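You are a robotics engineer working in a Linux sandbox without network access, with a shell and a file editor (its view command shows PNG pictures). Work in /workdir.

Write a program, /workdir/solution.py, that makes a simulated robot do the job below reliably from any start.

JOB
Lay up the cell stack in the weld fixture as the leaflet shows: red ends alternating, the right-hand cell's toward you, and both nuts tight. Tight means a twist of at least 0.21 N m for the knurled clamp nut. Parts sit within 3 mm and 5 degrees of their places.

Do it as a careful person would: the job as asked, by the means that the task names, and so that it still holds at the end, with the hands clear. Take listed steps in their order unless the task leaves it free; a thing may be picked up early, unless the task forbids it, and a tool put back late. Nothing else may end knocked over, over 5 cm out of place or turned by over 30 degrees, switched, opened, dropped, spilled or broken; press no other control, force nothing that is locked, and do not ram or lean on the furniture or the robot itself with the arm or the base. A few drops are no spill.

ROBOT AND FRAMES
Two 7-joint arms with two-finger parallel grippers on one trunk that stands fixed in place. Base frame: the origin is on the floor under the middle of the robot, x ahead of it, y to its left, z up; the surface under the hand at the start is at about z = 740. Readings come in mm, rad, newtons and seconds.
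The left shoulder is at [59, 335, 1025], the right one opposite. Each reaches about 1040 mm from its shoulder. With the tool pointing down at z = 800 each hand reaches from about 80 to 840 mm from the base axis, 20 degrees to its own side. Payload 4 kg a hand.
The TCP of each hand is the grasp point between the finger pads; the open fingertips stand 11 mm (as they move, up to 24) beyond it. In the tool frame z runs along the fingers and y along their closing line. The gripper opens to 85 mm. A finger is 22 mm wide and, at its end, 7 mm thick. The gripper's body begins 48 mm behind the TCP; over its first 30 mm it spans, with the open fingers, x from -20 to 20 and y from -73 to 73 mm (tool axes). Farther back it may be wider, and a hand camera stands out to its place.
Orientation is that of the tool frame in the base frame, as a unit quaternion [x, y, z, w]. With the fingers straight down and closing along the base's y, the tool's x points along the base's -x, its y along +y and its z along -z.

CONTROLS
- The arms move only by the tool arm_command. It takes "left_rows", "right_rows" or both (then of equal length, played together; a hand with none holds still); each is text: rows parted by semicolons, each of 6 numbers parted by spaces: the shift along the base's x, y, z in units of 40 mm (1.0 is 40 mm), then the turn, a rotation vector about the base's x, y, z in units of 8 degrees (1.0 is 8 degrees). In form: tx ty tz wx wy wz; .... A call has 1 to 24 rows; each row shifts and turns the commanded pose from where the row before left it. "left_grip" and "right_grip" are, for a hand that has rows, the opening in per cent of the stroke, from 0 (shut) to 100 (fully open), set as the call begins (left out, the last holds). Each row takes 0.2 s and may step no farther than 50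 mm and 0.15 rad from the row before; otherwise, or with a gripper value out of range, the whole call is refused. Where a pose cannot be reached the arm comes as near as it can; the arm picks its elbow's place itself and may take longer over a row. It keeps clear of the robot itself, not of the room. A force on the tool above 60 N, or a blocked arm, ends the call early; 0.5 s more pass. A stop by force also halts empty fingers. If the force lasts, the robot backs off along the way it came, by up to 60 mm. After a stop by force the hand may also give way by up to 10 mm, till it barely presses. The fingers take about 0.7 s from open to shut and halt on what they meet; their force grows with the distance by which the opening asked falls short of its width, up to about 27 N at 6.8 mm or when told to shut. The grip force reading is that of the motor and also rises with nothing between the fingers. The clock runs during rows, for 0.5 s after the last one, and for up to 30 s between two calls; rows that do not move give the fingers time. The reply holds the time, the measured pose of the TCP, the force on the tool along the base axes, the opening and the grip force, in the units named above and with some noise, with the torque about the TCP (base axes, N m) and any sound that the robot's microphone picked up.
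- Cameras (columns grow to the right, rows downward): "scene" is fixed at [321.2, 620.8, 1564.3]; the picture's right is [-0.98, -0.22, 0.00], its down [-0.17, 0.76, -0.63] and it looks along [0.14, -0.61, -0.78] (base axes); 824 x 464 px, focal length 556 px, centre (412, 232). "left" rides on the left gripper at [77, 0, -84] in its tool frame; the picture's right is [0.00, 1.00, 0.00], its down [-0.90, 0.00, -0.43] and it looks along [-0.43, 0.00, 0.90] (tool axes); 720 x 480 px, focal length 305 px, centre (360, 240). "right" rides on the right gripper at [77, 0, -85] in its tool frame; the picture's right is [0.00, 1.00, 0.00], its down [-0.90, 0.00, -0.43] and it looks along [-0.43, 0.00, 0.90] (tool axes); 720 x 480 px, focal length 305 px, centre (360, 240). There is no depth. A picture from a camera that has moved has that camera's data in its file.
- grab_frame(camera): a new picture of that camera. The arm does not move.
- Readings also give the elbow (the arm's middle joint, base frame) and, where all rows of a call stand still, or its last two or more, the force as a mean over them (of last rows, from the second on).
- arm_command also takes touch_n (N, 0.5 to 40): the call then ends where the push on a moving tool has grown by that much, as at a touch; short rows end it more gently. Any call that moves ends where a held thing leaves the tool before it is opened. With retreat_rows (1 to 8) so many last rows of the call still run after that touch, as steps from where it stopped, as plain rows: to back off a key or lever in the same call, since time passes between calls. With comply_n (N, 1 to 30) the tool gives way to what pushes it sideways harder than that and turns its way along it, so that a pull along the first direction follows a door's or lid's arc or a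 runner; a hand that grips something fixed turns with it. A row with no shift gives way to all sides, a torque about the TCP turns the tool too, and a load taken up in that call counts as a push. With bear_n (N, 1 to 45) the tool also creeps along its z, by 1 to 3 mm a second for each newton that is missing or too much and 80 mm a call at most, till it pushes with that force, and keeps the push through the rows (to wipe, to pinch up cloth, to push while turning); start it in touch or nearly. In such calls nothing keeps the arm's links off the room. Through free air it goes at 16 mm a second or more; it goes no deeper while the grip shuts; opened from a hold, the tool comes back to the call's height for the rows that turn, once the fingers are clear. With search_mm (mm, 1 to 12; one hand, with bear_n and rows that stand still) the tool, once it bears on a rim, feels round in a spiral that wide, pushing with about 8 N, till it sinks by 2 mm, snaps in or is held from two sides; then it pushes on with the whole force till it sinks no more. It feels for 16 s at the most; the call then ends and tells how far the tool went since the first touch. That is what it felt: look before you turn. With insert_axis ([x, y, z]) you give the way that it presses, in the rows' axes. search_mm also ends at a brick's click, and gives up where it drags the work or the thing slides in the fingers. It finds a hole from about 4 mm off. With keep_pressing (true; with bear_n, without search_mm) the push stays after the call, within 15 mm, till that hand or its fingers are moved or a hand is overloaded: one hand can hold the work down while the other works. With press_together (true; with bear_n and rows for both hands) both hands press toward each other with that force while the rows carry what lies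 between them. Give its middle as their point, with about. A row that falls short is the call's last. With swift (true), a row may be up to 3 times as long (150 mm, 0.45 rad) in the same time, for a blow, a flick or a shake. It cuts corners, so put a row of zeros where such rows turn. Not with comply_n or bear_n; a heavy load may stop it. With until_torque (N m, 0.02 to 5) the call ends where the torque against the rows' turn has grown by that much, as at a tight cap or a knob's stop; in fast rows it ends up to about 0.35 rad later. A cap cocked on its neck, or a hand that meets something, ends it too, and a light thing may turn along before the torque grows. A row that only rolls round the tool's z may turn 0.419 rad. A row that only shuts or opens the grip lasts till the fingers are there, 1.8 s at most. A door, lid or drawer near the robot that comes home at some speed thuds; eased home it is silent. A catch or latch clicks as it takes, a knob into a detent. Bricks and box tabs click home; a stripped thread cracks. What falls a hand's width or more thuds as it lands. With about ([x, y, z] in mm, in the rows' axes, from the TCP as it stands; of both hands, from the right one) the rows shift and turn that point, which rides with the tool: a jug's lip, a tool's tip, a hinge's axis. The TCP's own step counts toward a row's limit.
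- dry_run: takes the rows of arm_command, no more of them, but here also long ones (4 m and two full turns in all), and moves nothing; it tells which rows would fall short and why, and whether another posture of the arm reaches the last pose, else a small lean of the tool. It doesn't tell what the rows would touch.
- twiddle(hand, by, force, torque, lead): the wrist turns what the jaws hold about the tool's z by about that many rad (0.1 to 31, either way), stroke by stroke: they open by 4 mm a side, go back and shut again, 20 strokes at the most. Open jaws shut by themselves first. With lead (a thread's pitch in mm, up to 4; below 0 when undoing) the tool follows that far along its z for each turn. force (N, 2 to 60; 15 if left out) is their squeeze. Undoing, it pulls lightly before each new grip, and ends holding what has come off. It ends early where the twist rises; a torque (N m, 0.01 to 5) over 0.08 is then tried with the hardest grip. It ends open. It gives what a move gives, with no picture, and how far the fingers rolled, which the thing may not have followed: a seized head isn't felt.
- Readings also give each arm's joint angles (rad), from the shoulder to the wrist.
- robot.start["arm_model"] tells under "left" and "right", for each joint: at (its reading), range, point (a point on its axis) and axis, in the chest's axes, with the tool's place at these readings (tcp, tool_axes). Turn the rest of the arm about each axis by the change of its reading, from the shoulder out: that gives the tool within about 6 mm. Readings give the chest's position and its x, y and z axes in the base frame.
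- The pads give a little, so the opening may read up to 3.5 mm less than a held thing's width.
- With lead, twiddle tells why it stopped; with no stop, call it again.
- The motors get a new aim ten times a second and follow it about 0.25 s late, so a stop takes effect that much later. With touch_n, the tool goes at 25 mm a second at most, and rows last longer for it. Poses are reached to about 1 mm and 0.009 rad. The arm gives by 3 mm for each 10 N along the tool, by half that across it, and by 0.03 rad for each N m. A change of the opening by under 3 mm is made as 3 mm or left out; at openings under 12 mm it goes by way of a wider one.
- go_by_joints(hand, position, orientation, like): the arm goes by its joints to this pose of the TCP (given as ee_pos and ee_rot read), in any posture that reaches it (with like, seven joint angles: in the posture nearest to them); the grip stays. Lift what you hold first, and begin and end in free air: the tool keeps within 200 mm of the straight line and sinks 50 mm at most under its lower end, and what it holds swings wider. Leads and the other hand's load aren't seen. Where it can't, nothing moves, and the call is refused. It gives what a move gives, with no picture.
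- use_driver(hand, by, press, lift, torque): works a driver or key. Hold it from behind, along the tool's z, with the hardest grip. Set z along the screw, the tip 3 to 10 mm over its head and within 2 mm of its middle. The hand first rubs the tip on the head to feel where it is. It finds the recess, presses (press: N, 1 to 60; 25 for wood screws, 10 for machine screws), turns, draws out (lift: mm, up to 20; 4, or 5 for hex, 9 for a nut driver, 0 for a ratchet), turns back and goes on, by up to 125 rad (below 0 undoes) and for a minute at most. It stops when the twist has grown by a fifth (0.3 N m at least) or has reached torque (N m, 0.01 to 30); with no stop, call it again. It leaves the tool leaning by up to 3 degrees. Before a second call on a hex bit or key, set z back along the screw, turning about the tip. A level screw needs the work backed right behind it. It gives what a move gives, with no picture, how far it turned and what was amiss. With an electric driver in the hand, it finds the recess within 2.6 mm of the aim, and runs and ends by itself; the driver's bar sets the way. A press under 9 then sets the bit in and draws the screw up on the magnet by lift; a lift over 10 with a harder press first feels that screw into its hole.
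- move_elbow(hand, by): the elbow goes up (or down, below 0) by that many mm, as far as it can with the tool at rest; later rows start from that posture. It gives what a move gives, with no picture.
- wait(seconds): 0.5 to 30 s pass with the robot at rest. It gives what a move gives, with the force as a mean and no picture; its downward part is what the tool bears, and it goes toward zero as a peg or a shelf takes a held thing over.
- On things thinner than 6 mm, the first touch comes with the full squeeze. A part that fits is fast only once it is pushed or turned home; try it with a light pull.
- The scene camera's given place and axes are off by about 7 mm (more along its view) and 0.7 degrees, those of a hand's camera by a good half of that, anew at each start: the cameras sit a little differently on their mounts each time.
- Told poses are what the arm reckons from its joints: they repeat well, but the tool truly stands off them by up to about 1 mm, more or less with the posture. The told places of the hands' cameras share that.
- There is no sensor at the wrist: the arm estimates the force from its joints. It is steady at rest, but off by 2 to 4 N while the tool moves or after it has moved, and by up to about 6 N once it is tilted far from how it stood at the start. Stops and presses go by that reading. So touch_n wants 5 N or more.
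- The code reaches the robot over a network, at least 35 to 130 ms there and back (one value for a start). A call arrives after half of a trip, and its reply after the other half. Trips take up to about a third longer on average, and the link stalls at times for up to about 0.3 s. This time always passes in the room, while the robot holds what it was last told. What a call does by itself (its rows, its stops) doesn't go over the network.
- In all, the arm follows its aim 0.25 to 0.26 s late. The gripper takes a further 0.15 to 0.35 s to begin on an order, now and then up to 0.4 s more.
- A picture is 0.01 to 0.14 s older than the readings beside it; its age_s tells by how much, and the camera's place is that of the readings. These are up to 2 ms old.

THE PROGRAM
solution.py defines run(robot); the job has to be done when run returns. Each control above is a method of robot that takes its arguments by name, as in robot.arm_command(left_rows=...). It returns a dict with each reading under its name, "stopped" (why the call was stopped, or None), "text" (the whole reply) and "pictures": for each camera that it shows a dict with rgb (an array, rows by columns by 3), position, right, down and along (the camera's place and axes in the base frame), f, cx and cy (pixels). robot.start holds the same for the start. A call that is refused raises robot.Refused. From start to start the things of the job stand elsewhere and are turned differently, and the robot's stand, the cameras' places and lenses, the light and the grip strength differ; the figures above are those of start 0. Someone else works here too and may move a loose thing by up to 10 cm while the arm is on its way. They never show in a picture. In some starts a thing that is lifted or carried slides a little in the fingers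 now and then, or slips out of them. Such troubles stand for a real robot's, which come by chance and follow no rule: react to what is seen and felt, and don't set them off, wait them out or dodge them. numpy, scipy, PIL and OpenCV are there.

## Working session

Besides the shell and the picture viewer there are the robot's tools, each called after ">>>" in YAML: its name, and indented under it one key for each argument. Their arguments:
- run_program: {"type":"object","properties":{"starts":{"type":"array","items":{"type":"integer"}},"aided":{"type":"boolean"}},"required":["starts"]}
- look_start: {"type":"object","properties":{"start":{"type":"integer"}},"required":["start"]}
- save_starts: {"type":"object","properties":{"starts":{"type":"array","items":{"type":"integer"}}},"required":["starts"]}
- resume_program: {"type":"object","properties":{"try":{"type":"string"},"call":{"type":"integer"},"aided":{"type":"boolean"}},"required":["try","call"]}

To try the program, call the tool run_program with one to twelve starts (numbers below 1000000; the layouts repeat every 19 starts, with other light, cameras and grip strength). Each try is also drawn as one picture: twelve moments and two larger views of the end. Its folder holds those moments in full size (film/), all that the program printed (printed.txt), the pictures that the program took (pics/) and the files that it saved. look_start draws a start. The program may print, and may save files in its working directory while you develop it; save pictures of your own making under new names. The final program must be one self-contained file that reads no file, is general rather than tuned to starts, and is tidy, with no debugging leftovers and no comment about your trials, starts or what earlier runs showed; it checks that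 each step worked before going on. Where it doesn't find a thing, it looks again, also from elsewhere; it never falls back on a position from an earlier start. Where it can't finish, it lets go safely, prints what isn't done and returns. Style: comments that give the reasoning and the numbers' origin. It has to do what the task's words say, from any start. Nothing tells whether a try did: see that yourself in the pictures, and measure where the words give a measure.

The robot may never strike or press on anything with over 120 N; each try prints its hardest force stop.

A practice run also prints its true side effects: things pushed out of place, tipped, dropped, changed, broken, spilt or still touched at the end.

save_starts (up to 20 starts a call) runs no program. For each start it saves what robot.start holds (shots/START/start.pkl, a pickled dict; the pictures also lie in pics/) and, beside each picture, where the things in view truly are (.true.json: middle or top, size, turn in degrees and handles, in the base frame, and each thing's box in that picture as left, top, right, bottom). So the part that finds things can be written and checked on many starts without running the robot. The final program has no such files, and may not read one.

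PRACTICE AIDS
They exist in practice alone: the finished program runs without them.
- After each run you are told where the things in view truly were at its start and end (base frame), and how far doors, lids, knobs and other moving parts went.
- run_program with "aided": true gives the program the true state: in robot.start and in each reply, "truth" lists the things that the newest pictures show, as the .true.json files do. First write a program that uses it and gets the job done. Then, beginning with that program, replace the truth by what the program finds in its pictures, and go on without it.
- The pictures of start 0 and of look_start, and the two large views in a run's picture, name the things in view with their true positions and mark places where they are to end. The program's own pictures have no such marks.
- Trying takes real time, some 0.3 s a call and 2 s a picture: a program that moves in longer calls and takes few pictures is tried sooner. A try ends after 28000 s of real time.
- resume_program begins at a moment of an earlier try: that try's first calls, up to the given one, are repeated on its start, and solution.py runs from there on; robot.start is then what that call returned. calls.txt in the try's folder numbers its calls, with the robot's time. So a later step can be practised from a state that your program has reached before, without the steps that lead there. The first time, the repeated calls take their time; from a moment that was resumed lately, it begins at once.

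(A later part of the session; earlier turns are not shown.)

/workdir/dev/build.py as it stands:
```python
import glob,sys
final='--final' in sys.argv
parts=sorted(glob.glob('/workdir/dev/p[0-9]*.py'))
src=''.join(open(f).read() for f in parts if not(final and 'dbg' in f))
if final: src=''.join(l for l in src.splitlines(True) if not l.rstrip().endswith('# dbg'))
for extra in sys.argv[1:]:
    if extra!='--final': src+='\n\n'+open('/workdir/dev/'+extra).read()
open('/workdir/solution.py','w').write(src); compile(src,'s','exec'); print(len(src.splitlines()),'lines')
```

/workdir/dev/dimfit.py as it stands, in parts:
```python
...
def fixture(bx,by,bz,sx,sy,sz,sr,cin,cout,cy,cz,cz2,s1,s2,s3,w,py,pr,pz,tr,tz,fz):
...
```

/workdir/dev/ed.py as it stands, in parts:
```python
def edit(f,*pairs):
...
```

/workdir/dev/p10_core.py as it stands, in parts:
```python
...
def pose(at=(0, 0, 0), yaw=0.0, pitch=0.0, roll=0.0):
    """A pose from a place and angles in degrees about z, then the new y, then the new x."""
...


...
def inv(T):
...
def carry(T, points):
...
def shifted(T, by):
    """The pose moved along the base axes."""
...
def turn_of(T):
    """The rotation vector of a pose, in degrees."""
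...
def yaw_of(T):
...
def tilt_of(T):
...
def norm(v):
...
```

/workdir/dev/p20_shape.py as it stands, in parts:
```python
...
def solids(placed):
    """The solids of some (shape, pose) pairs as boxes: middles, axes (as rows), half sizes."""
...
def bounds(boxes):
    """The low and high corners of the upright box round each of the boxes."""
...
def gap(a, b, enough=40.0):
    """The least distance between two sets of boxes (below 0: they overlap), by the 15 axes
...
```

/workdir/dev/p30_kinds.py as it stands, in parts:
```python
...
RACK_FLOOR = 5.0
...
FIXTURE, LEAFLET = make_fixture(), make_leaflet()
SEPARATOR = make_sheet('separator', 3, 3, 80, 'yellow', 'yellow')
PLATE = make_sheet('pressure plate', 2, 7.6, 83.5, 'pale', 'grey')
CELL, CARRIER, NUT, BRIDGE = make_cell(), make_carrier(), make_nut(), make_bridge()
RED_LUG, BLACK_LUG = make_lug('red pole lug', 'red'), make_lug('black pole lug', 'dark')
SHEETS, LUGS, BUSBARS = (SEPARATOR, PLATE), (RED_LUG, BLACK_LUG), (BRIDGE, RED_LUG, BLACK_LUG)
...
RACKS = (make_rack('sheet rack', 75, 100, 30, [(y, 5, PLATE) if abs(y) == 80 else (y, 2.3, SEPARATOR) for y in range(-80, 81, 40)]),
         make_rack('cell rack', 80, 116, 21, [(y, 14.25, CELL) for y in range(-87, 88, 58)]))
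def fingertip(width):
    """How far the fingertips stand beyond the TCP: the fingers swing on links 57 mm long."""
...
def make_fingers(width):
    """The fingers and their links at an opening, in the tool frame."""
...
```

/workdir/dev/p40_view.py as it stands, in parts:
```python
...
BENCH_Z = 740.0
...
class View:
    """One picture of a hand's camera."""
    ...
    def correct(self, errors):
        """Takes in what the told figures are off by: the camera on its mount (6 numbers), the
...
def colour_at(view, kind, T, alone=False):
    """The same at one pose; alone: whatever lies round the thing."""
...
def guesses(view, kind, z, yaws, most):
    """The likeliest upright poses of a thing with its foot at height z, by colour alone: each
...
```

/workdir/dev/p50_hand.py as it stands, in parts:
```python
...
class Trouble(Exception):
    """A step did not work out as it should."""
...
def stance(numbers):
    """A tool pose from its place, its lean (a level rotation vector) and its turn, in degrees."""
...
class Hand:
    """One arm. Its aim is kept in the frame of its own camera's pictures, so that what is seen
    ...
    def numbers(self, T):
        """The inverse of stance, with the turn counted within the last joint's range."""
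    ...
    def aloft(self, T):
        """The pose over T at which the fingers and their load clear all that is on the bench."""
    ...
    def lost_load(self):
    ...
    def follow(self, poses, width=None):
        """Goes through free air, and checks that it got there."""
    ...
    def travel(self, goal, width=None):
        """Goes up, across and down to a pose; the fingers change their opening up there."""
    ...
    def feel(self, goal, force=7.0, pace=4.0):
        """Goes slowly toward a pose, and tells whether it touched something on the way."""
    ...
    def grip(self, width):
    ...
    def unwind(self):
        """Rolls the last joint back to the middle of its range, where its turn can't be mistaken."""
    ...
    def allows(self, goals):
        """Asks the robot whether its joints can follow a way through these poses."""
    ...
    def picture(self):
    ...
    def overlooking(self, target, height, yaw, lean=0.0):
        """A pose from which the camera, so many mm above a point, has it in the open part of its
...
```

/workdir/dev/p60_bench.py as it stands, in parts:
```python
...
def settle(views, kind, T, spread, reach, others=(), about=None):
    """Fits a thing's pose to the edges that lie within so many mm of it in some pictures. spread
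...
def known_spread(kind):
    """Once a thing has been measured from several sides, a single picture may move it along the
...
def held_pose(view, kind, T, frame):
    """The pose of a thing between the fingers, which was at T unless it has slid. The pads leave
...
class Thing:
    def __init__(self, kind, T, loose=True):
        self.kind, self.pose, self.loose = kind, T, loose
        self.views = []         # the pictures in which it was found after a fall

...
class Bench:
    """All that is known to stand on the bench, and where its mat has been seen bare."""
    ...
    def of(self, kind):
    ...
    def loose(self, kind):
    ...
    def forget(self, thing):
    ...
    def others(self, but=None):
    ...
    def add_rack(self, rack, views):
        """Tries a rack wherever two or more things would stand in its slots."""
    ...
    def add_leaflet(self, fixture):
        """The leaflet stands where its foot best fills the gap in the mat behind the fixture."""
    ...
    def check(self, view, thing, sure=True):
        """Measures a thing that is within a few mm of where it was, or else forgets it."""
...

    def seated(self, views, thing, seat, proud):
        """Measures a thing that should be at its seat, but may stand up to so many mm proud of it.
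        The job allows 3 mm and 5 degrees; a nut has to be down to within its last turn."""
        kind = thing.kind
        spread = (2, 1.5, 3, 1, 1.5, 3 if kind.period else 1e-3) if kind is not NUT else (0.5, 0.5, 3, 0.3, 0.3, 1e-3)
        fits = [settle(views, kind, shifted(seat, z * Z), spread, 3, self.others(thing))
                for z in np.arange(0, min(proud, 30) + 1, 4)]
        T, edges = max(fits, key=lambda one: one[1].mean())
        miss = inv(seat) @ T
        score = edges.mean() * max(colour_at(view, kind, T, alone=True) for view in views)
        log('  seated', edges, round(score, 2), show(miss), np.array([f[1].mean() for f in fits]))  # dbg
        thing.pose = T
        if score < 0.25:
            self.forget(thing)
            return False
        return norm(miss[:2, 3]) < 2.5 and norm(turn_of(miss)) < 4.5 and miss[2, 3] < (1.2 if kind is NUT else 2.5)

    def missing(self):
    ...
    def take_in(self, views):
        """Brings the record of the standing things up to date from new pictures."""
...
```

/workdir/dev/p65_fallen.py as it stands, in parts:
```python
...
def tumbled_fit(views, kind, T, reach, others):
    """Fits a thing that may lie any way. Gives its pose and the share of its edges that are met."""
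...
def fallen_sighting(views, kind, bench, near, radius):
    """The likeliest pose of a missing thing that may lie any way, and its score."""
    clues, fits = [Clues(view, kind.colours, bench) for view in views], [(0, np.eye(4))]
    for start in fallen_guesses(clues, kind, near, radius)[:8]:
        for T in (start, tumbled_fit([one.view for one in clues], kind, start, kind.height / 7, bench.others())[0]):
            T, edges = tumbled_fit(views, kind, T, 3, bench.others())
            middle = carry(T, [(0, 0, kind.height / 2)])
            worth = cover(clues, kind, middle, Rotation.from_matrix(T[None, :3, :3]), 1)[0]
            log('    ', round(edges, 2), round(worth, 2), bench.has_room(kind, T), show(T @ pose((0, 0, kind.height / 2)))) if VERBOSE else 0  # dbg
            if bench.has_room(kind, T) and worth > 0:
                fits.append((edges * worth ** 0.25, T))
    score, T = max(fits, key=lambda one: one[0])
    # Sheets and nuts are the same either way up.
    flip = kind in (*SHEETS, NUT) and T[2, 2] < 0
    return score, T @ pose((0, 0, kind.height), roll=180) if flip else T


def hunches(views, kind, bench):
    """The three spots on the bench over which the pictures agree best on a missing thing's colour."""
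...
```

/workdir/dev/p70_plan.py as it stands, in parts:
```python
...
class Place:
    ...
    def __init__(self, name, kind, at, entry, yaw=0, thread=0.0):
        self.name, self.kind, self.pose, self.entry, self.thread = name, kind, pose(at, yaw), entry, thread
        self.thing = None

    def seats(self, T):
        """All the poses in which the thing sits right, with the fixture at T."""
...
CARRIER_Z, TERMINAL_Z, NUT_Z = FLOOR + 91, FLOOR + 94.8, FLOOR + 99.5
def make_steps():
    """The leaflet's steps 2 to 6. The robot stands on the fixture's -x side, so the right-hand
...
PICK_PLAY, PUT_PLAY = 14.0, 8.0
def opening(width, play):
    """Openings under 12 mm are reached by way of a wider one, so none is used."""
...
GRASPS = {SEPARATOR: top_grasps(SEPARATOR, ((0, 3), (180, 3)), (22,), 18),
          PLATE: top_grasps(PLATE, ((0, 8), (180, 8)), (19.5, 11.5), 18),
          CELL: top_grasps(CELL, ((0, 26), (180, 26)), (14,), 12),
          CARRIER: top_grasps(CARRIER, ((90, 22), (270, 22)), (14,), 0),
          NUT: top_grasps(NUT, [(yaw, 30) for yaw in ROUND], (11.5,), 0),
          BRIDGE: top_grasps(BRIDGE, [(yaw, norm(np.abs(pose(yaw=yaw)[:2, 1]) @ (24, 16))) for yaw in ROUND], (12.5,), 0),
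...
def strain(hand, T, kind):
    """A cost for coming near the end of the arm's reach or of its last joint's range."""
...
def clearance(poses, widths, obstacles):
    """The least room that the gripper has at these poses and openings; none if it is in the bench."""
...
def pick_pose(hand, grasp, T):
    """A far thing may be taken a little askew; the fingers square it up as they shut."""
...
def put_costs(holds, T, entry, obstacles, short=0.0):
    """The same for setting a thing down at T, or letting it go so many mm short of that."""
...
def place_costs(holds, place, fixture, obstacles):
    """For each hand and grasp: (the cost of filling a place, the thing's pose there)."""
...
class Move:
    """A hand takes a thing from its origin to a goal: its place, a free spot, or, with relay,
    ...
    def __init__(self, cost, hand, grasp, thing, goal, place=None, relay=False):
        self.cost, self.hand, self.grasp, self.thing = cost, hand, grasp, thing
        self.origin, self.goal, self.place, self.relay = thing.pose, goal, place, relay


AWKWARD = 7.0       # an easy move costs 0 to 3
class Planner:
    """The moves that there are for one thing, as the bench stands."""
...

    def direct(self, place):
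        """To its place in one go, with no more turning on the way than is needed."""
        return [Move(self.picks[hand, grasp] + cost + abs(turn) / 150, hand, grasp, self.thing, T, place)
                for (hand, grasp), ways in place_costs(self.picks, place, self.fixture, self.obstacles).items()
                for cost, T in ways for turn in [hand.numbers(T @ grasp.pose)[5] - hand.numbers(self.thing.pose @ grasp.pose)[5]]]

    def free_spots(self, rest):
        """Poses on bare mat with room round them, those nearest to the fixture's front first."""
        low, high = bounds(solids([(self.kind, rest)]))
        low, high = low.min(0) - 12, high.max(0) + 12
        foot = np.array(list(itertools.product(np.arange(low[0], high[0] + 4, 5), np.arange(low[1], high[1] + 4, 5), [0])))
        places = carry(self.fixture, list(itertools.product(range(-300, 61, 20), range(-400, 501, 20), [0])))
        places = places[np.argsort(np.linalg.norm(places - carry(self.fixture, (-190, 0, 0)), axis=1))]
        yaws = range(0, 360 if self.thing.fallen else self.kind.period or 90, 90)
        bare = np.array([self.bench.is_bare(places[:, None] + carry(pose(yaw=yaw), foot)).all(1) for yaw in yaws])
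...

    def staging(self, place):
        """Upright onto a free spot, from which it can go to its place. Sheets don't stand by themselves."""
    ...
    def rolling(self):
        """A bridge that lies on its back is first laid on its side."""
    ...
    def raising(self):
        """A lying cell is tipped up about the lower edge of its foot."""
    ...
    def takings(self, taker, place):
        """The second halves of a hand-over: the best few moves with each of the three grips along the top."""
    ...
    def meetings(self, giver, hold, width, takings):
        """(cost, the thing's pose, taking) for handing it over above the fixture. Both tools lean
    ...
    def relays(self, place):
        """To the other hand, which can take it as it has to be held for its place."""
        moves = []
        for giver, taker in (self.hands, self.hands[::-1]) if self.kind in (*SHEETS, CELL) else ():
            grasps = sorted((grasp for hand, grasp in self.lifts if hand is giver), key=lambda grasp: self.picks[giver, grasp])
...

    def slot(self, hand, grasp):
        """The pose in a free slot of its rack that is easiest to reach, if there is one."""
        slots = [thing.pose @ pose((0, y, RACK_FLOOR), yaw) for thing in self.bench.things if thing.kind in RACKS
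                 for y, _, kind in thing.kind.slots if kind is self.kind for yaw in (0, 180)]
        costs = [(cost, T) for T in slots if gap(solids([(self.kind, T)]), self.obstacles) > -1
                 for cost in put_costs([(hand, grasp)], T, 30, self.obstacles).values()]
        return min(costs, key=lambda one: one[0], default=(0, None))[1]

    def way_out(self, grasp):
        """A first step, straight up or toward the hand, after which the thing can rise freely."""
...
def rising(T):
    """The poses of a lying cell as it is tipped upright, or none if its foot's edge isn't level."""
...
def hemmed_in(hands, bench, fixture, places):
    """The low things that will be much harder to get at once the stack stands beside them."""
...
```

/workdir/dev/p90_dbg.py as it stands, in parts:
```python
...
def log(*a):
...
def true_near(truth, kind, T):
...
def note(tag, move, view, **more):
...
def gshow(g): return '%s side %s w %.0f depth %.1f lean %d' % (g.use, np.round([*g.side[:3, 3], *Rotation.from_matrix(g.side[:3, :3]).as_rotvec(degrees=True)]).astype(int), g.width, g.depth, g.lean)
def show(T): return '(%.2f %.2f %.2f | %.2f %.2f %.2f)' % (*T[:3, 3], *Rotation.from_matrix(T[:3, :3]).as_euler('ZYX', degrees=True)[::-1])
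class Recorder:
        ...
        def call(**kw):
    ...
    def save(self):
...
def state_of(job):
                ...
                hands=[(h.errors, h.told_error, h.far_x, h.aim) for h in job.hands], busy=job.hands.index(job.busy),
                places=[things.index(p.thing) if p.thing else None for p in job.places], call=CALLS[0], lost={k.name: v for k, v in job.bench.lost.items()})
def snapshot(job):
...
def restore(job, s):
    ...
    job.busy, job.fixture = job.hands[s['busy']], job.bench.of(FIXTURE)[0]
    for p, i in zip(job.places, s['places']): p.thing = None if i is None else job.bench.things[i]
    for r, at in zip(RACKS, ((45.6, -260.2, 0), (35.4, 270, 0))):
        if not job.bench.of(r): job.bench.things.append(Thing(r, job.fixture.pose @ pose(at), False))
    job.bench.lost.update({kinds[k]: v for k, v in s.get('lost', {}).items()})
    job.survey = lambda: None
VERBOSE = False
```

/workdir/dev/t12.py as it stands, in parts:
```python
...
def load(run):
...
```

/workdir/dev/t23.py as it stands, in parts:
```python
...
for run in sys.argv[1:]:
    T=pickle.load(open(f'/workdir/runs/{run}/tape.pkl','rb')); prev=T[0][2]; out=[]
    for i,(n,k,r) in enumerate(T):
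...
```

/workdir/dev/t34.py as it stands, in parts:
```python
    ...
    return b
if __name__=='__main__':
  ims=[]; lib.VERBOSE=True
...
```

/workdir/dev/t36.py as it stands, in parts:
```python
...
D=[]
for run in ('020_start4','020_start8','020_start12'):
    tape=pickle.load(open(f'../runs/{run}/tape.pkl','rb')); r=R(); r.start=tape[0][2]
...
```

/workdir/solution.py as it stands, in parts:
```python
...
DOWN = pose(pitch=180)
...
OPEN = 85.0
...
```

```bash
cd /workdir/dev; cat ed.py; cat > p80_job.py <<'EOF'


# ---------------------------------------------------------------- the job

class Job:
    def __init__(self, robot):
        self.robot = robot
        self.hands = [Hand(robot, 'right'), Hand(robot, 'left')]
        self.bench = Bench()
        self.steps = make_steps()
        self.places = [place for step in self.steps for place in step]
        self.fixture = None
        self.busy = None        # the hand that is out over the bench
        self.move = None        # the move that it is making

    # ------------------------------------------------------------ looking round

    def park(self, hand):
        hand.travel(stance([330, 400 * hand.sign, 1050, 0, 0, 50 * hand.sign]), OPEN)

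    def use(self, hand):
        """Only one hand is over the bench at a time."""
        for other in self.hands:
            if other is not hand and self.busy in (other, None):
                self.park(other)
        self.busy = hand

    def look(self, hand, target, height, yaw, lean=0.0):
        """A picture of a point. It is of use even if the arm doesn't quite get there."""
        self.use(hand)
        for more in range(0, 200, 30):
            T = hand.overlooking(target, height + more, yaw, lean)
            if not self.bench.of(LEAFLET) or clearance([T], (OPEN,), solids(self.bench.others())) > 8:
                break
        with contextlib.suppress(Trouble):
            hand.travel(T, OPEN)
        return hand.picture()

    def spot_fixture(self, views):
        """The fixture's rough pose from these pictures, or else from new ones of the bench."""
        stations = [(hand, np.array([x, 150 * hand.sign, BENCH_Z])) for x in (550, 400, 700) for hand in self.hands]
        while True:
            found = [one for view in views for one in guesses(view, FIXTURE, BENCH_Z, np.arange(-28, 29, 4), 1)]
            log('spot', [(round(s, 2), show(T)) for s, T in found])  # dbg
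            if found:
                return max(found, key=lambda one: one[0])[1]
            if not stations:
                raise Trouble('the weld fixture is not to be seen')
            views = [self.look(*stations.pop(0), 380, 0)]

    def calibrate(self, hand, T):
        """Measures a hand's camera against the fixture, seen from three sides. A right fit
        meets about 0.7 of the edges."""
        for turn in (0, 15, 30):
            views = [self.look(hand, carry(T, (0, 0, 30)), 260, hand.sign * (yaw + turn), lean)
                     for yaw, lean in ((5, 15), (90, 0), (180, -20))]
            errors, T, quality = calibrate(views, self.spot_fixture(views[::-1][:1 + turn]))
            log('calibrated', hand.side, errors, quality, show(T))  # dbg
            if quality > 0.5:
                break
        else:
            raise Trouble('the weld fixture could not be measured')
        if self.fixture is None:
            self.fixture = Thing(FIXTURE, pose((*T[:2, 3], BENCH_Z), yaw_of(T)), loose=False)
            self.bench.things.append(self.fixture)
        hand.errors = np.r_[errors, self.fixture.pose[:3, 3] - T[:3, 3]]
        for view in views:
            view.correct(hand.errors)
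        return views

    def sweep(self, hand, turn=0):
        """Pictures of a hand's half of the bench: behind the fixture, the rack, and the front."""
        s, middle = hand.sign, self.fixture.pose[:3, 3]
        back, front = ((200, 420), (420, 170)) if s > 0 else ((0, -260), (-290, -60))
        stations = [((120, y, 0), 320, 180 - turn, -22) for y in back] + [((40, 270 * s, 50), 290, 5 + turn, 0)]
        stations += [((-150, y, 0), 320, 5 + turn, -8) for y in front]
        return [self.look(hand, middle + at, height, s * yaw, lean) for at, height, yaw, lean in stations]

    def survey(self):
        T = self.spot_fixture([View(self.robot.start['pictures'][hand.side], OPEN, hand.errors) for hand in self.hands])
        views = []
        for hand in self.hands:
            views += self.calibrate(hand, T) + self.sweep(hand)
            T = self.fixture.pose
        self.bench.take_in(views)
        for rack in RACKS:
            self.bench.add_rack(rack, views)
        self.bench.add_leaflet(T)
        for hand in self.hands:
            hand.far_x = T[0, 3] + 120

    def search_round(self, kind, near):
        """Looks at a spot from four sides for a missing thing, standing or fallen. A true sighting
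        of a fallen one scores 0.4 to 0.7, others up to 0.2; one far off the spot is looked at again."""
        for last in (False, True):
            hand = min(self.hands, key=lambda hand: norm(hand.shoulder - near) - 120 * (hand is self.busy))
            views = [self.look(hand, near, 280, hand.sign * yaw, 11) for yaw in (275, 185, 95, 5)]
            self.bench.take_in(views)
            if kind not in self.bench.missing():
                return True
            score, thing = fallen_sighting(views, kind, self.bench, near, 180)
            log('  sighting', kind.name, near, round(score, 2), show(thing.pose), 'TRUTH', true_near(views[-1].truth, kind, thing.pose))  # dbg
            if score > 0.3 and (last or norm(thing.middle[:2] - near[:2]) < 70):
                self.bench.things.append(thing)
                return True
            if score < 0.12:
                break
            near = np.r_[thing.middle[:2], BENCH_Z]
        return False

    def search(self, kind):
        """Looks for a missing thing where one was lost, and then all over the bench."""
        if kind in self.bench.lost and self.search_round(kind, self.bench.lost.pop(kind)):
            return
        for turn in (0, 70):
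            views = [view for hand in self.hands for view in self.sweep(hand, turn)]
            self.bench.take_in(views)
            if kind not in self.bench.missing() or any(self.search_round(kind, spot) for spot in hunches(views, kind, self.bench)):
                return

    # ------------------------------------------------------------ taking up

    def inspect(self, move):
        """Looks at a standing thing from close above, and tells whether all there is as was planned for."""
        hand, thing = move.hand, move.thing
        before, known = thing.pose, list(self.bench.things)
        yaw = hand.numbers(pick_pose(hand, move.grasp, before))[5]
        # From a little to one side, a tall thing shows its face, and with that its lean.
        aside = pose(yaw=yaw)[:3, 1] * (55 if thing.kind.height > 50 else 0)
        aside *= np.sign(aside @ (hand.shoulder - thing.top))
        thing.views = [self.look(hand, thing.top + aside, 200, yaw, min(max(move.grasp.lean, -12), 12))]
        self.bench.check(thing.views[0], thing)
        self.bench.take_in(thing.views)
        change = inv(before) @ thing.pose
        log('  inspect', self.bench.things == known, show(change))  # dbg
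        return self.bench.things == known and norm(change[:3, 3]) < 5 and norm(turn_of(change)) < 5

    def approach(self, move):
        """Brings the open fingers close to a thing, and measures it once more from there."""
        hand, grasp, thing = move.hand, move.grasp, move.thing
        kind = thing.kind
        hand.travel(pick_pose(hand, grasp, thing.pose) @ grasp.way[0], opening(grasp.width, PICK_PLAY))
        close = hand.picture()
        spread = (1.5, 1.5, 1.5, 1, 1, 1) if move.rescue else known_spread(kind)
        T, edges = settle([*thing.views, close], kind, thing.pose, spread, 2.5, self.bench.others(thing))
        log('  hover', edges, round(colour_at(close, kind, T, True), 2), show(inv(thing.pose) @ T), show(T))  # dbg
        if not move.rescue and edges[-1] * colour_at(close, kind, T, alone=True) < 0.25:
            raise Trouble('the %s is no longer where it was' % kind.name)
        thing.pose = move.origin = T

    def grab(self, move):
        """Feels the open fingers round a thing, and shuts them."""
        hand, grasp, thing = move.hand, move.grasp, move.thing
        tool = pick_pose(hand, grasp, thing.pose)
        way = [tool @ step for step in grasp.way]
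        hand.move(way[0] @ pose(-3 * grasp.out))
        for n, goal in enumerate(way[1:]):
            if hand.feel(goal, 15.0 if n else 7.0) and (inv(goal) @ hand.tool)[:3, 3] @ grasp.out > 2.5:
                self.bench.snags.append(tool)
                hand.move(way[0])
                raise Trouble('the fingers met something beside the %s' % thing.kind.name)
            log('  way', bool(hand.reply['stopped']), show(inv(goal) @ hand.tool), hand.force) if move.rescue else 0  # dbg
        if grasp.sink and not hand.reply['stopped']:
            hand.feel(way[-1] @ pose(-grasp.sink * grasp.out), 5.0, 1.0)
        hand.grip(0)
        log('  gripped', hand.width, hand.reply[hand.side + '_finger_force'], hand.force, show(inv(tool) @ hand.tool))  # dbg
        # The reading may be up to 3.5 mm under a held thing's width.
        if not max(grasp.width - 4, 0.5) < hand.width < grasp.width + 2.5:
            self.bench.snags.append(tool)
            hand.grip(opening(grasp.width, PICK_PLAY))
            hand.move(way[0])
            raise Trouble('the fingers did not shut on the %s as they should' % thing.kind.name)
        # The pads square the thing up, so only its place and its pitch between them are left open.
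        T = inv(thing.pose @ grasp.frame) @ hand.tool
        hand.hold = grasp.frame @ pose((T[0, 3], 0, T[2, 3]), pitch=math.degrees(math.atan2(-T[0, 2], -T[2, 2]))) @ DOWN
        hand.load, hand.held_width, thing.loose = thing, hand.width, False
        note('gripped', move, hand.picture())  # dbg

    def lift(self, move):
        """A fallen thing may be caught under something, so it is lifted by feel."""
        hand, thing = move.hand, move.thing
        if not move.rescue:
            hand.move(shifted(hand.aim, 30 * Z), 10.0)
            return
        planner, start = Planner(self.hands, self.bench, thing), hand.aim
        if hand.feel(shifted(start, planner.way_out(move.grasp)), 16 + 10 * thing.kind.mass):
            self.bench.snags.append(start)
            hand.feel(start)
            self.let_go(move, move.origin)
            raise Trouble('the %s is caught on something' % thing.kind.name)
        note('lifted', move, hand.picture())  # dbg
        move.origin = planner.refuge(hand, move.grasp, move.origin)

    def stand_up(self, move):
        """Tips a lying cell upright, bearing down a little so that its foot stays on the mat."""
        hand, arc = move.hand, rising(move.origin)
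        hand.follow([hand.aim] + [shifted(T @ hand.hold, -min(n / 2, 1.5) * Z) for n, T in enumerate(arc)])
        self.let_go(move, arc[-1])

    # ------------------------------------------------------------ handing over

    def meet(self, move):
        """Holds the thing out where the other hand can take it, and gives that hand's move."""
        giver, taker = move.hand, self.hands[move.hand is self.hands[0]]
        planner = Planner(self.hands, self.bench, move.thing)
        for _, T, taking in planner.meetings(giver, giver.hold, giver.width, planner.takings(taker, move.place))[:12]:
            take, leave = T @ taking.grasp.pose, taking.goal @ taking.grasp.pose
            log('  meeting', show(T), gshow(taking.grasp), giver.numbers(T @ giver.hold), taker.numbers(take))  # dbg
            if giver.allows([giver.aloft(giver.aim), T @ giver.hold]):
                giver.travel(T @ giver.hold)
                if taker.allows([take @ pose((0, 0, -100)), take]):
                    taking.origin = planner.refuge(taker, taking.grasp, move.origin)
                    return taking
        raise Trouble('the %s could not be handed over' % move.thing.kind.name)

    def hand_over(self, move):
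        """Gives the thing to the other hand. As it may have swung in the first one, it is
        measured from there and from two places on the other's way."""
        taking = self.meet(move)
        giver, taker, thing, grasp = move.hand, taking.hand, move.thing, taking.grasp
        views, fingers = [giver.picture()], [(make_fingers(giver.width), giver.tool)]
        take = thing.pose @ grasp.pose
        aside = -60 * np.sign((inv(take) @ giver.tool @ pose((0, 0, -100)))[1, 3])
        try:
            for step, reach in ((pose((0, aside, -100)), 10), (grasp.way[0] @ pose(10 * grasp.out), 3)):
                taker.move(thing.pose @ grasp.pose @ step, width=grasp.width + 20)
                views.append(taker.picture())
                thing.pose, edges = tumbled_fit(views, thing.kind, thing.pose, reach, fingers)
                log('  offered', round(edges, 2), show(inv(giver.tool @ inv(giver.hold)) @ thing.pose), 'TRUTH', true_near(views[-1].truth, thing.kind, thing.pose))  # dbg
            giver.hold = inv(thing.pose) @ giver.tool
            self.grab(taking)
        except Trouble:
            self.withdraw(taker)
            raise
        self.busy, self.move, giver.load = taker, taking, None
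        giver.grip(opening(move.grasp.width, 20))
        self.withdraw(giver)
        return taking

    def withdraw(self, hand):
        hand.move(hand.aim @ pose((0, 0, -100)), 15.0)
        self.park(hand)

    # ------------------------------------------------------------ setting down

    def gauge(self, move, view):
        """Measures how the thing sits in the fingers."""
        hand, thing = move.hand, move.thing
        T = held_pose(view, thing.kind, thing.pose, move.grasp.frame)
        log('  in hand', show(inv(thing.pose @ move.grasp.frame) @ T @ move.grasp.frame), 'w', hand.width)  # dbg
        note('gauge', move, view, out=T)  # dbg
        thing.pose, hand.hold = T, inv(T) @ view.tool

    def sight(self, move):
        """Takes a picture, and from it measures both the thing and its goal, so that the
        camera's and the arm's errors drop out. The busbars go by the carrier's windows."""
        view = move.hand.picture()
        # Close over the comb, a sheet's foot can't be told from the slot behind it.
        if move.thing.kind not in SHEETS:
            self.gauge(move, view)
        anchor = self.bench.of(CARRIER)[0] if move.thing.kind in BUSBARS else self.fixture
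        T, (edges,) = settle([view], anchor.kind, anchor.pose, (1, 1, 1, 0.1, 0.1, 0.2), 2, self.bench.others(anchor),
                             pose(carry(anchor.pose, (0, 0, 60 * (anchor.kind is FIXTURE)))))
        seen = T @ inv(self.fixture.pose @ pose((0, 0, CARRIER_Z * (anchor.kind is CARRIER)))) @ move.goal
        log('  anchor', round(edges, 2), show(inv(move.goal) @ seen), 'miss', show(inv(seen) @ move.thing.pose))  # dbg
        return seen

    def let_go(self, move, T, loose=True):
        """Opens the fingers from a thing that is to rest at T, and draws them off it."""
        hand, grasp = move.hand, move.grasp
        move.thing.pose, move.thing.loose, hand.load = T, loose, None
        hand.grip(opening(grasp.width, PUT_PLAY))
        hand.move(hand.aim @ pose((grasp.depth + 10) * grasp.out), 8.0)

    def set_down(self, move, T):
        """Sets a thing on the mat, or back in its rack, and lets go when that bears it."""
        hand = move.hand
        hand.travel(shifted(T @ hand.hold, 45 * Z))
        self.gauge(move, hand.picture())
        hand.move(shifted(T @ hand.hold, 35 * Z))
        hand.feel(shifted(T @ hand.hold, -4 * Z))
        log('  set down', show(inv(T) @ hand.tool @ inv(hand.hold)), hand.force)  # dbg
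        self.let_go(move, T)

    def line_up(self, move, offset):
        """Brings the thing to just over its guides, and gives its goal as seen from there."""
        hand, entry = move.hand, move.place.entry
        # A sheet first stops where the camera sees its foot against the fixture's plain floor.
        first = (move.goal @ move.grasp.frame)[:3, :3] @ ((35, 0, 30) if move.thing.kind in SHEETS else (0, 0, 20))
        hand.travel(shifted(move.goal @ hand.hold, first + entry * Z))
        self.gauge(move, hand.picture())
        seen = shifted(move.goal, offset)
        # Small moves end up to 1 mm off, so it closes in till one ends well.
        for height in (12, 8, 5, 3):
            hand.move(shifted(seen @ hand.hold, (entry + height) * Z))
            seen = shifted(self.sight(move), offset)
            miss = inv(seen) @ move.thing.pose
            if height < 12 and norm(miss[:2, 3]) < 0.5 and tilt_of(miss) < 0.5:
                break
        return seen

    def insert(self, move):
        """Feeds a thing into its place by feel. If it catches, it is lifted, measured again and
        tried a little to one side."""
        hand, place, kind = move.hand, move.place, move.thing.kind
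        obstacles = solids(self.bench.others(move.thing))
        widths = move.grasp.width, opening(move.grasp.width, PUT_PLAY)
        for dx, dy in ((0, 0), (0, 0), (0, 0.8), (0, -0.8), (1, 0), (-1, 0)):
            seen = self.line_up(move, (dx, dy, 0))
            # Beside a neighbour the fingers can't follow a cell to the floor; it slides the last bit.
            short = next((z for z in range(25) if kind is not CELL
                          or clearance([shifted(move.goal @ hand.hold, z * Z)], widths, obstacles) > 1), 25)
            hand.feel(shifted(seen @ hand.hold, (short or -3) * Z), 8.0)
            left = (inv(seen) @ hand.tool @ inv(hand.hold))[2, 3]
            log('  fed', bool(hand.reply['stopped']), 'short', short, show(inv(seen) @ hand.tool @ inv(hand.hold)), hand.force)  # dbg
            if left < short + min(place.entry / 2, 6):
                break
            log('  CAUGHT'); hand.picture()  # dbg
            hand.move(shifted(hand.aim, (place.entry + 20 - left) * Z), 8.0)
        else:
            raise Trouble('the %s did not go in' % place.name)
        place.move = move
        if kind is NUT:
            self.tighten(move)
        self.let_go(move, shifted(move.goal, -place.thread * Z), loose=False)

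    def twiddle(self, hand, by, torque):
        """Turns a nut down, and tells whether the twist rose. The stud is M8, so 1.25 mm a turn."""
        hand.note(self.robot.twiddle(hand=hand.side, by=by, force=20, torque=torque, lead=1.25))
        hand.aim = hand.tool
        log('  twiddle', torque, hand.reply.get('fingers rolled'), hand.reply['stopped'], hand.numbers(hand.aim))  # dbg
        return bool(hand.reply['stopped'])

    def tighten(self, move):
        """Spins a nut down till it stops twice running at 0.3 N m. As the wrist's reading of a twist
        can be 0.2 N m off, it then gets a last turn up to 0.45 N m or till the pads slip."""
        hand, stops = move.hand, []
        hand.load = None
        tight = shifted(move.goal @ move.grasp.pose, -move.place.thread * Z)
        while len(stops) < 8 and stops[-2:] != [True, True]:
            stops.append(self.twiddle(hand, 31, 0.3))
            # The open fingers go back onto the stud's axis, 3 mm up for the turns of the next call.
            level = pose(tight[:3, 3] + 3 * Z, yaw_of(hand.aim)) @ DOWN
            hand.follow([hand.aim, level, level])
        self.twiddle(hand, 1.5, 0.45)
        hand.unwind()

    def press(self, move):
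        """Pushes a thing that stands proud down into its guides, one finger each side of its middle."""
        hand, thing = move.hand, move.thing
        tools = [thing.pose @ pose((0, 0, thing.kind.height + fingertip(45)), yaw_of(move.grasp.side) + turn) @ DOWN
                 for turn in (90, -90)]
        tool = min(tools, key=lambda tool: strain(hand, tool, thing.kind))
        hand.travel(shifted(tool, 8 * Z), 45)
        hand.feel(shifted(tool, (move.goal[2, 3] - thing.pose[2, 3] - 4) * Z), 14.0)
        hand.move(shifted(hand.aim, 25 * Z))

    def seated(self, move):
        """Looks whether a thing sits in its place, and measures it."""
        hand, thing, place = move.hand, move.thing, move.place
        seat = min(place.seats(self.fixture.pose), key=lambda T: norm(turn_of(inv(T) @ thing.pose)))
        self.use(hand)
        yaw = hand.numbers(hand.aim if thing.kind is NUT else move.goal @ move.grasp.pose)[5]
        thing.views = [self.look(hand, thing.top + pose(yaw=yaw)[:3, 1] * aside, 170, yaw) for aside in (-45, 45)]
        return self.bench.seated(thing, seat, place.entry + place.thread)

    def confirm(self, move):
        """Checks a thing in its place, and helps it home if it stands proud. If it doesn't get
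        there, it counts as loose again."""
        place, thing = move.place, move.thing
        for attempt in range(3):
            if self.seated(move):
                thing.views = []
                return
            over = norm(thing.pose[:2, 3] - move.goal[:2, 3]) < 4
            if thing not in self.bench.things or not over or thing.kind in BUSBARS or attempt == 2:
                break
            if thing.kind is NUT:
                move.hand.travel(thing.pose @ move.grasp.pose, opening(move.grasp.width, PICK_PLAY))
                self.tighten(move)
            else:
                self.press(move)
        place.move, thing.loose = None, True
        raise Trouble('the %s does not sit right' % place.name)

    # ------------------------------------------------------------ the steps

    def choose(self, moves):
        """The cheapest of the moves that the arm's joints allow."""
        for move in sorted(moves, key=lambda move: move.cost)[:12]:
            hand, take, leave = move.hand, pick_pose(move.hand, move.grasp, move.thing.pose), move.goal @ move.grasp.pose
            self.use(hand)
            over = shifted(leave, (move.place.entry + 15 if move.place else 15) * Z)
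            if hand.allows([hand.aloft(take), take, hand.aloft(take), hand.aloft(leave), over, leave]):
                return move
            log('  not allowed', hand.side, hand.numbers(take), hand.numbers(leave))  # dbg
        return None

    def best_move(self, planners, place):
        """A move in two parts takes longer, so it is weighed only where the direct ones are awkward."""
        moves = [move for planner in planners for move in planner.direct(place)]
        return (self.choose([move for move in moves if move.cost < AWKWARD])
                or self.choose([move for move in moves if move.cost >= AWKWARD]
                               + [move for planner in planners for move in planner.indirect(place)]))

    def plan(self, places):
        """The next move toward filling one of these places. What has fallen may be in the way of
        the rest, so it goes first if it can."""
        bench = self.bench
        if not any(place.move for place in self.places):
            for thing in hemmed_in(self.hands, bench, self.fixture.pose, self.places):
                move = self.choose(Planner(self.hands, bench, thing).staging(next(p for p in self.places if p.kind is thing.kind)))
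                if move:
                    return move
        kinds = [place.kind for place in places]
        for kind in bench.missing():
            if kind in kinds and kind in bench.lost or kind is kinds[0] and not bench.loose(kind):
                self.search(kind)
        planners = functools.lru_cache(None)(lambda thing: Planner(self.hands, bench, thing))
        for fallen, place in itertools.product((True, False), places):
            move = self.best_move([planners(thing) for thing in bench.loose(place.kind) if thing.fallen == fallen], place)
            if move:
                return move
        found = bench.loose(kinds[0])
        for thing in found:
            bench.forget(thing)
        raise Trouble('no %s %s' % (kinds[0].name, 'can be reached' if found else 'was found'))

    def advance(self, places):
        """Makes one move toward filling one of these places."""
        move = self.move = self.plan(places)
        log(move.place.name if move.place else 'STAGE ' + move.thing.kind.name, 'RESCUE' * move.rescue, 'RELAY' * move.relay, move.hand.side, 'cost %.1f' % move.cost, gshow(move.grasp), show(move.thing.pose), '->', show(move.goal))  # dbg
        if not move.rescue and not self.inspect(move):
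            return
        self.approach(move)
        self.grab(move)
        if move.grasp.use == 'raise':
            self.stand_up(move)
            return
        self.lift(move)
        if move.relay:
            move = self.hand_over(move)
        if move.place:
            self.insert(move)
            self.confirm(move)
        else:
            self.set_down(move, move.goal)

    def tidy_up(self):
        """After each move, done or not: what is still held is put down, and what has left the
        fingers, or lies and may have been stirred by them, will have to be found again."""
        move, self.move = self.move, None
        if move is None:
            return
        hand, thing = move.hand, move.thing
        if hand.load and not hand.lost_load():
            with contextlib.suppress(Trouble):
                self.set_down(move, move.origin)
        if hand.load and not hand.lost_load():
            raise Trouble('the %s could not be put down' % thing.kind.name)
        if hand.load:
            thing.pose = hand.tool @ inv(hand.hold)
        if thing in self.bench.things and (hand.load or thing.fallen):
            self.bench.forget(thing)
        hand.load = None

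    def work(self, step):
        """Fills the places of one step. They are all looked at again if there was trouble meanwhile,
        and in the last step, whose parts only lie in their windows."""
        troubles, doubtful = 0, list(step) * (step is self.steps[-1])
        for _ in range(8 * len(step) + 12):
            snapshot(self)  # dbg
            places = [place for place in step if not place.move]
            if not places and not doubtful:
                return
            try:
                if places:
                    self.advance(places)
                else:
                    self.confirm(doubtful.pop().move)
            except (Trouble, self.robot.Refused) as trouble:
                print('Trouble:', trouble)
                log('TROUBLE', trouble)  # dbg
                troubles, doubtful = troubles + 1, list(step)
            self.tidy_up()
            if troubles > MOST_TROUBLES:
                break
        raise Trouble('a step could not be finished')

    def do(self):
        try:
            self.survey()
            for step in self.steps:
                self.work(step)
        except (Trouble, self.robot.Refused) as trouble:
            print('Giving up:', trouble)
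        for hand in self.hands:
            with contextlib.suppress(Trouble, self.robot.Refused):
                self.park(hand)
        left = [place.name for place in self.places if not place.move]
        print('Not in place: ' + ', '.join(left) if left else 'The stack is laid up and both nuts are tight.')


MOST_TROUBLES = 9       # in one step


def run(robot):
    robot = Recorder(robot)  # dbg
    try:  # dbg
        Job(robot).do()  # dbg
    finally:  # dbg
        robot.save()  # dbg
    return  # dbg
    Job(robot).do()
EOF
python3 - <<'EOF'
from ed import edit
edit('p70_plan.py',
("        self.thing = None\n","        self.move = None        # the move that has filled it\n"),
("        self.origin, self.goal, self.place, self.relay = thing.pose, goal, place, relay\n",
 "        self.goal, self.place, self.relay, self.rescue = goal, place, relay, thing.fallen\n        self.origin = thing.pose        # where it is put down if the move can't be finished\n"),
('''    def direct(self, place):
        """To its place in one go, with no more turning on the way than is needed."""
        return [Move(self.picks[hand, grasp] + cost + abs(turn) / 150, hand, grasp, self.thing, T, place)
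                for (hand, grasp), ways in place_costs(self.picks, place, self.fixture, self.obstacles).items()
                for cost, T in ways for turn in [hand.numbers(T @ grasp.pose)[5] - hand.numbers(self.thing.pose @ grasp.pose)[5]]]
''','''    def is_free(self, place):
        """Whether no other thing has fallen into a place or across the way to it."""
        way = solids([(self.kind, shifted(place.seats(self.fixture)[0], z * Z)) for z in (0, place.entry)])
        return all(gap(way, solids([(thing.kind, thing.pose)])) > 0
                   for thing in self.bench.things if thing.fallen and thing is not self.thing)

    def direct(self, place):
        """To its place in one go, with no more turning on the way than is needed."""
        return [Move(self.picks[hand, grasp] + cost + abs(turn) / 150, hand, grasp, self.thing, T, place)
                for (hand, grasp), ways in place_costs(self.picks, place, self.fixture, self.obstacles).items() if self.is_free(place)
                for cost, T in ways for turn in [hand.numbers(T @ grasp.pose)[5] - hand.numbers(self.thing.pose @ grasp.pose)[5]]]

    def indirect(self, place):
        return self.staging(place) + (self.rolling() + self.raising() + self.relays(place) if self.thing.fallen else [])
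'''),
("if self.kind in (*SHEETS, CELL) else ():","if self.kind in (*SHEETS, CELL) and self.is_free(place) else ():"),
('''    def slot(self, hand, grasp):
        """The pose in a free slot of its rack that is easiest to reach, if there is one."""
        slots = [thing.pose @ pose((0, y, RACK_FLOOR), yaw) for thing in self.bench.things if thing.kind in RACKS
                 for y, _, kind in thing.kind.slots if kind is self.kind for yaw in (0, 180)]
        costs = [(cost, T) for T in slots if gap(solids([(self.kind, T)]), self.obstacles) > -1
                 for cost in put_costs([(hand, grasp)], T, 30, self.obstacles).values()]
        return min(costs, key=lambda one: one[0], default=(0, None))[1]
''','''    def refuge(self, hand, grasp, otherwise):
        """Where it can be put down from a grasp: in a free slot of its rack, or on the mat any way up."""
        slots = [thing.pose @ pose((0, y, RACK_FLOOR), yaw) for thing in self.bench.things if thing.kind in RACKS
                 for y, _, kind in thing.kind.slots if kind is self.kind for yaw in (0, 180)]
        rests = [pose(roll=roll) for roll in (0, 90, -90)[self.kind in SHEETS:]]
        rests = [shifted(T, -bounds(solids([(self.kind, T)]))[0][:, 2].min() * Z) for T in rests]
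        for T in itertools.chain(slots, *[itertools.islice(self.free_spots(rest), 24) for rest in rests]):
            if gap(solids([(self.kind, T)]), self.obstacles) > -1 and put_costs([(hand, grasp)], T, 30, self.obstacles):
                return T
        return otherwise
'''),
("yaws = range(0, 360 if self.thing.fallen else self.kind.period or 90, 90)","yaws = range(0, 360 if tilt_of(self.thing.pose) > 8 else self.kind.period or 90, 90)"),
)
edit('p60_bench.py',
("    def seated(self, views, thing, seat, proud):","    def seated(self, thing, seat, proud):"),
("        kind = thing.kind\n        spread = (2, 1.5","        kind, views = thing.kind, thing.views\n        spread = (2, 1.5"),
("        self.views = []         # the pictures in which it was found after a fall","        self.views = []         # the pictures in which it was last measured closely"),
)
edit('p65_fallen.py',
('"""The likeliest pose of a missing thing that may lie any way, and its score."""','"""The likeliest sighting of a missing thing that may lie any way: its score, and the thing."""'),
('''    flip = kind in (*SHEETS, NUT) and T[2, 2] < 0
    return score, T @ pose((0, 0, kind.height), roll=180) if flip else T
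''','''    thing = Thing(kind, T @ pose((0, 0, kind.height), roll=180) if kind in (*SHEETS, NUT) and T[2, 2] < 0 else T)
    thing.views = views
    return score, thing
'''))
edit('p90_dbg.py',
("places=[things.index(p.thing) if p.thing else None for p in job.places]","places=[things.index(p.move.thing) if p.move else None for p in job.places]"),
("    for p, i in zip(job.places, s['places']): p.thing = None if i is None else job.bench.things[i]\n",
 "    for p, i in zip(job.places, s['places']):\n        if i is not None:\n            t = job.bench.things[i]; h = job.hands[0]; g = min(GRASPS[p.kind], key=lambda g: g.cost + strain(h, t.pose @ g.pose, p.kind))\n            p.move = Move(0, h, g, t, shifted(min(p.seats(job.fixture.pose), key=lambda T: norm(turn_of(inv(T) @ t.pose))), p.thread * Z), p)\n    for t in [t for t in job.bench.things if t.fallen]: job.bench.forget(t)\n"),
)
EOF
python3 build.py
```

```text
def edit(f,*pairs):
    s=open(f).read()
    for a,b in pairs:
        assert s.count(a)==1,(f,a,s.count(a))
        s=s.replace(a,b)
    open(f,'w').write(s)
2184 lines
```

```bash
cd /workdir/dev; python3 - <<'EOF'
from ed import edit
edit('p80_job.py',
('''        kind = thing.kind
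        hand.travel(pick_pose(hand, grasp, thing.pose) @ grasp.way[0], opening(grasp.width, PICK_PLAY))
''','''        kind, views, thing.views = thing.kind, thing.views, []
        hand.travel(pick_pose(hand, grasp, thing.pose) @ grasp.way[0], opening(grasp.width, PICK_PLAY))
'''),
("settle([*thing.views, close], kind","settle([*views, close], kind"),
("(hand.load or thing.fallen):","(hand.load or thing.fallen and not thing.views):"))
EOF
cat > t40.py <<'EOF'
# offline planner test on fallen poses
from replay import *
import sys
def job_of(run,snap=None):
    S=pickle.load(open(f'/workdir/runs/{run}/snaps.pkl','rb')); s=S[min(k for k in S if k>=(snap or 0))]
    class R: start=pickle.load(open(f'/workdir/runs/{run}/tape.pkl','rb'))[0][2]
    job=Job(R); restore(job,s); return job
def rest_on_floor(kind,T,z=740): return shifted(T,(z-bounds(solids([(kind,T)]))[0][:,2].min())*Z)
def report(job,thing,tag=''):
    t=time.time(); p=Planner(job.hands,job.bench,thing); place=next(q for q in job.places if q.kind is thing.kind and not q.move); t1=time.time()
    d=p.direct(place); i=p.indirect(place); m=min(d+i,key=lambda m:m.cost,default=None)
    print(tag,thing.kind.name[:9],show(inv(job.fixture.pose)@thing.pose@pose((0,0,thing.kind.height/2))),'picks',len(p.picks),'direct',len(d),'ind',len(i),'t %.1f %.1f'%(t1-t,time.time()-t1),
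          '' if m is None else ('%s %.1f %s %s'%(m.hand.side,m.cost,'relay' if m.relay else 'direct' if m.place else 'stage',gshow(m.grasp))))
    return m
if __name__=='__main__':
    job=job_of('020_start4'); F=job.fixture.pose; rng=np.random.default_rng(1)
    for t in job.bench.things: print(t.kind.name,show(inv(F)@t.pose))
    for kind,rests in ((SEPARATOR,[pose(roll=90)]),(PLATE,[pose(roll=90)]),(CELL,[pose(roll=90)]),(NUT,[pose(roll=90)]),(RED_LUG,[pose(roll=100),pose(pitch=101)]),(BRIDGE,[pose(pitch=90),pose(roll=180),pose(roll=133)])):
        thing=job.bench.loose(kind)[0]; old=thing.pose
        for rest in rests:
          for n in range(4):
            for _ in range(500):
                T=rest_on_floor(kind,F@pose((rng.uniform(-200,50),rng.uniform(-300,300),0),rng.uniform(0,360))@rest@pose((0,0,-kind.height/2)))
                if gap(solids([(kind,T)]),solids(job.bench.others(thing)))>10: break
            thing.pose=T; report(job,thing)
        thing.pose=old
EOF
python3 t40.py
```

```text
weld fixture (0.00 0.00 0.00 | 0.00 0.00 0.00)
cell (35.35 298.41 5.53 | 0.06 0.24 0.08)
cell (35.13 183.59 5.70 | 0.74 0.10 0.04)
cell (2.22 494.26 -0.99 | 0.32 -0.13 -48.89)
cell (35.39 240.26 5.67 | -0.04 0.12 0.10)
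busbar carrier (-144.79 -294.09 0.23 | -0.09 0.09 5.16)
separator (44.78 -260.02 4.85 | 1.78 -0.02 -0.01)
separator (45.16 -219.57 4.79 | -1.52 0.01 0.04)
separator (44.99 -300.13 4.80 | -1.76 -0.17 -0.14)
pressure plate (44.74 -340.09 4.29 | -0.08 0.11 -0.05)
pressure plate (45.27 -180.30 4.99 | -0.39 0.12 0.00)
bridge busbar (-122.30 168.00 0.83 | -0.03 -0.03 96.89)
bridge busbar (-99.58 273.32 0.44 | 0.02 -0.32 125.04)
bridge busbar (-191.56 277.64 1.28 | 0.17 -0.01 32.22)
clamp nut (-163.78 -88.04 1.02 | 0.02 -0.00 -0.16)
clamp nut (-174.79 -8.57 1.01 | -0.04 0.10 -0.16)
red pole lug (-205.75 66.32 1.53 | 0.15 -0.14 147.37)
black pole lug (-142.36 90.54 2.09 | 0.09 -0.08 140.93)
leaflet (160.00 26.00 0.00 | 0.00 0.00 -0.66)
sheet rack (45.60 -260.20 0.00 | 0.00 0.00 0.00)
cell rack (35.40 270.00 0.00 | 0.00 0.00 0.00)
 separator (-7.21 -228.86 1.50 | 90.00 0.00 -157.78) picks 0 direct 0 ind 0 t 0.7 0.1 
 separator (-64.46 -232.69 1.50 | 90.00 0.00 1.73) picks 6 direct 0 ind 6 t 0.3 0.3 right 12.3 relay lift side [  0   2  40   0 127 127] w 80 depth 1.5 lean -10
 separator (-25.20 136.49 1.50 | 90.00 0.00 -153.51) picks 0 direct 0 ind 0 t 0.5 0.1 
 separator (-13.28 -73.06 1.50 | 90.00 0.00 161.59) picks 0 direct 0 ind 0 t 0.4 0.1 
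 pressure  (7.03 -189.79 3.80 | 90.00 0.00 39.33) picks 0 direct 0 ind 0 t 0.5 0.1 
 pressure  (-147.83 268.70 3.80 | 90.00 0.00 -77.29) picks 56 direct 0 ind 24 t 1.1 1.6 left 8.0 relay lift side [ 48   4  42   0 127 127] w 84 depth 6.5 lean 0
 pressure  (5.32 -102.49 3.80 | 90.00 0.00 -26.97) picks 0 direct 0 ind 0 t 0.6 0.1 
 pressure  (-4.88 -120.58 3.80 | 90.00 0.00 171.09) picks 0 direct 0 ind 0 t 0.6 0.1 
 cell (-143.96 -139.98 13.00 | 90.00 0.00 161.33) picks 0 direct 0 ind 0 t 0.6 0.1 
 cell (27.53 -123.04 13.00 | 90.00 0.00 131.87) picks 0 direct 0 ind 0 t 0.1 0.0 
 cell (-62.60 -6.50 13.00 | 90.00 0.00 54.96) picks 0 direct 0 ind 0 t 0.2 0.0 
 cell (-89.16 89.49 13.00 | 90.00 0.00 145.00) picks 0 direct 0 ind 0 t 0.4 0.1 
 clamp nut (-171.00 -84.76 14.50 | 90.00 0.00 157.98) picks 0 direct 0 ind 0 t 0.4 0.2 
 clamp nut (-73.31 243.26 14.50 | 90.00 0.00 -8.18) picks 0 direct 0 ind 0 t 0.4 0.2 
 clamp nut (-133.16 -66.96 14.50 | 90.00 0.00 167.77) picks 0 direct 0 ind 0 t 0.3 0.1 
 clamp nut (-180.87 -58.90 14.50 | 90.00 0.00 29.27) picks 0 direct 0 ind 0 t 0.1 0.1 
 red pole  (-127.05 42.31 9.23 | 100.00 0.00 123.76) picks 0 direct 0 ind 0 t 0.0 0.5 
 red pole  (-199.46 -48.00 9.23 | 100.00 0.00 -134.44) picks 0 direct 0 ind 0 t 0.1 0.5 
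 red pole  (-85.47 -187.06 9.23 | 100.00 0.00 19.44) picks 0 direct 0 ind 0 t 0.1 0.5 
 red pole  (-199.99 176.57 9.23 | 100.00 0.00 16.06) picks 0 direct 0 ind 0 t 0.1 0.5 
 red pole  (-175.82 34.03 10.04 | -180.00 79.00 -141.65) picks 0 direct 0 ind 0 t 0.0 0.5 
 red pole  (-65.07 154.10 10.04 | 180.00 79.00 107.65) picks 0 direct 0 ind 0 t 0.1 0.5 
 red pole  (-93.78 -163.41 10.04 | 180.00 79.00 37.80) picks 0 direct 0 ind 0 t 0.1 0.5 
 red pole  (-126.96 -102.01 10.04 | 180.00 79.00 2.66) picks 0 direct 0 ind 0 t 0.1 0.5 
 bridge bu (-120.26 -146.81 12.00 | 0.00 90.00 3.16) picks 0 direct 0 ind 0 t 0.1 0.1 
 bridge bu (-114.27 151.21 12.00 | 0.00 90.00 -84.91) picks 5 direct 0 ind 0 t 0.3 0.3 
 bridge bu (-148.73 31.01 12.00 | 0.00 90.00 -78.60) picks 0 direct 0 ind 0 t 0.2 0.1 
 bridge bu (-189.61 -140.96 12.00 | 0.00 90.00 -115.78) picks 6 direct 6 ind 55 t 0.2 10.6 right 10.0 stage place side [ 0  0 20  0  0  0] w 16 depth 12.5 lean 30
 bridge bu (-87.33 -184.89 7.80 | -180.00 0.00 -133.55) picks 7 direct 0 ind 10 t 0.1 0.4 right 0.9 stage lift side [  0   0   0   0 180   0] w 52 depth 12.0 lean 24
 bridge bu (-63.51 -182.23 7.80 | 180.00 0.00 170.26) picks 10 direct 0 ind 10 t 0.1 0.6 right 2.4 stage lift side [  0   0   0   0 180   0] w 52 depth 12.0 lean 24
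 bridge bu (-187.25 173.54 7.80 | 180.00 -0.00 124.75) picks 26 direct 0 ind 31 t 0.3 0.8 right 0.4 stage lift side [  0   0   0   0 180   0] w 52 depth 12.0 lean 24
 bridge bu (-97.19 207.21 7.80 | 180.00 0.00 50.46) picks 15 direct 0 ind 38 t 0.1 0.4 left 0.5 stage lift side [  0   0   0 180   0   0] w 52 depth 12.0 lean 36
 bridge bu (-99.23 -157.67 13.83 | 133.00 0.00 -77.82) picks 0 direct 0 ind 0 t 0.0 0.3 
 bridge bu (-195.84 -124.46 13.83 | 133.00 0.00 130.61) picks 0 direct 0 ind 0 t 0.1 0.5 
 bridge bu (-135.40 4.65 13.83 | 133.00 0.00 -3.42) picks 0 direct 0 ind 0 t 0.1 0.5 
 bridge bu (-83.63 225.04 13.83 | 133.00 0.00 -17.88) picks 0 direct 0 ind 0 t 0.1 0.5 /workdir/dev/t40.py:25: UserWarning: Gimbal lock detected. Setting third angle to zero since it is not possible to uniquely determine all angles.
  thing.pose=T; report(job,thing)
```

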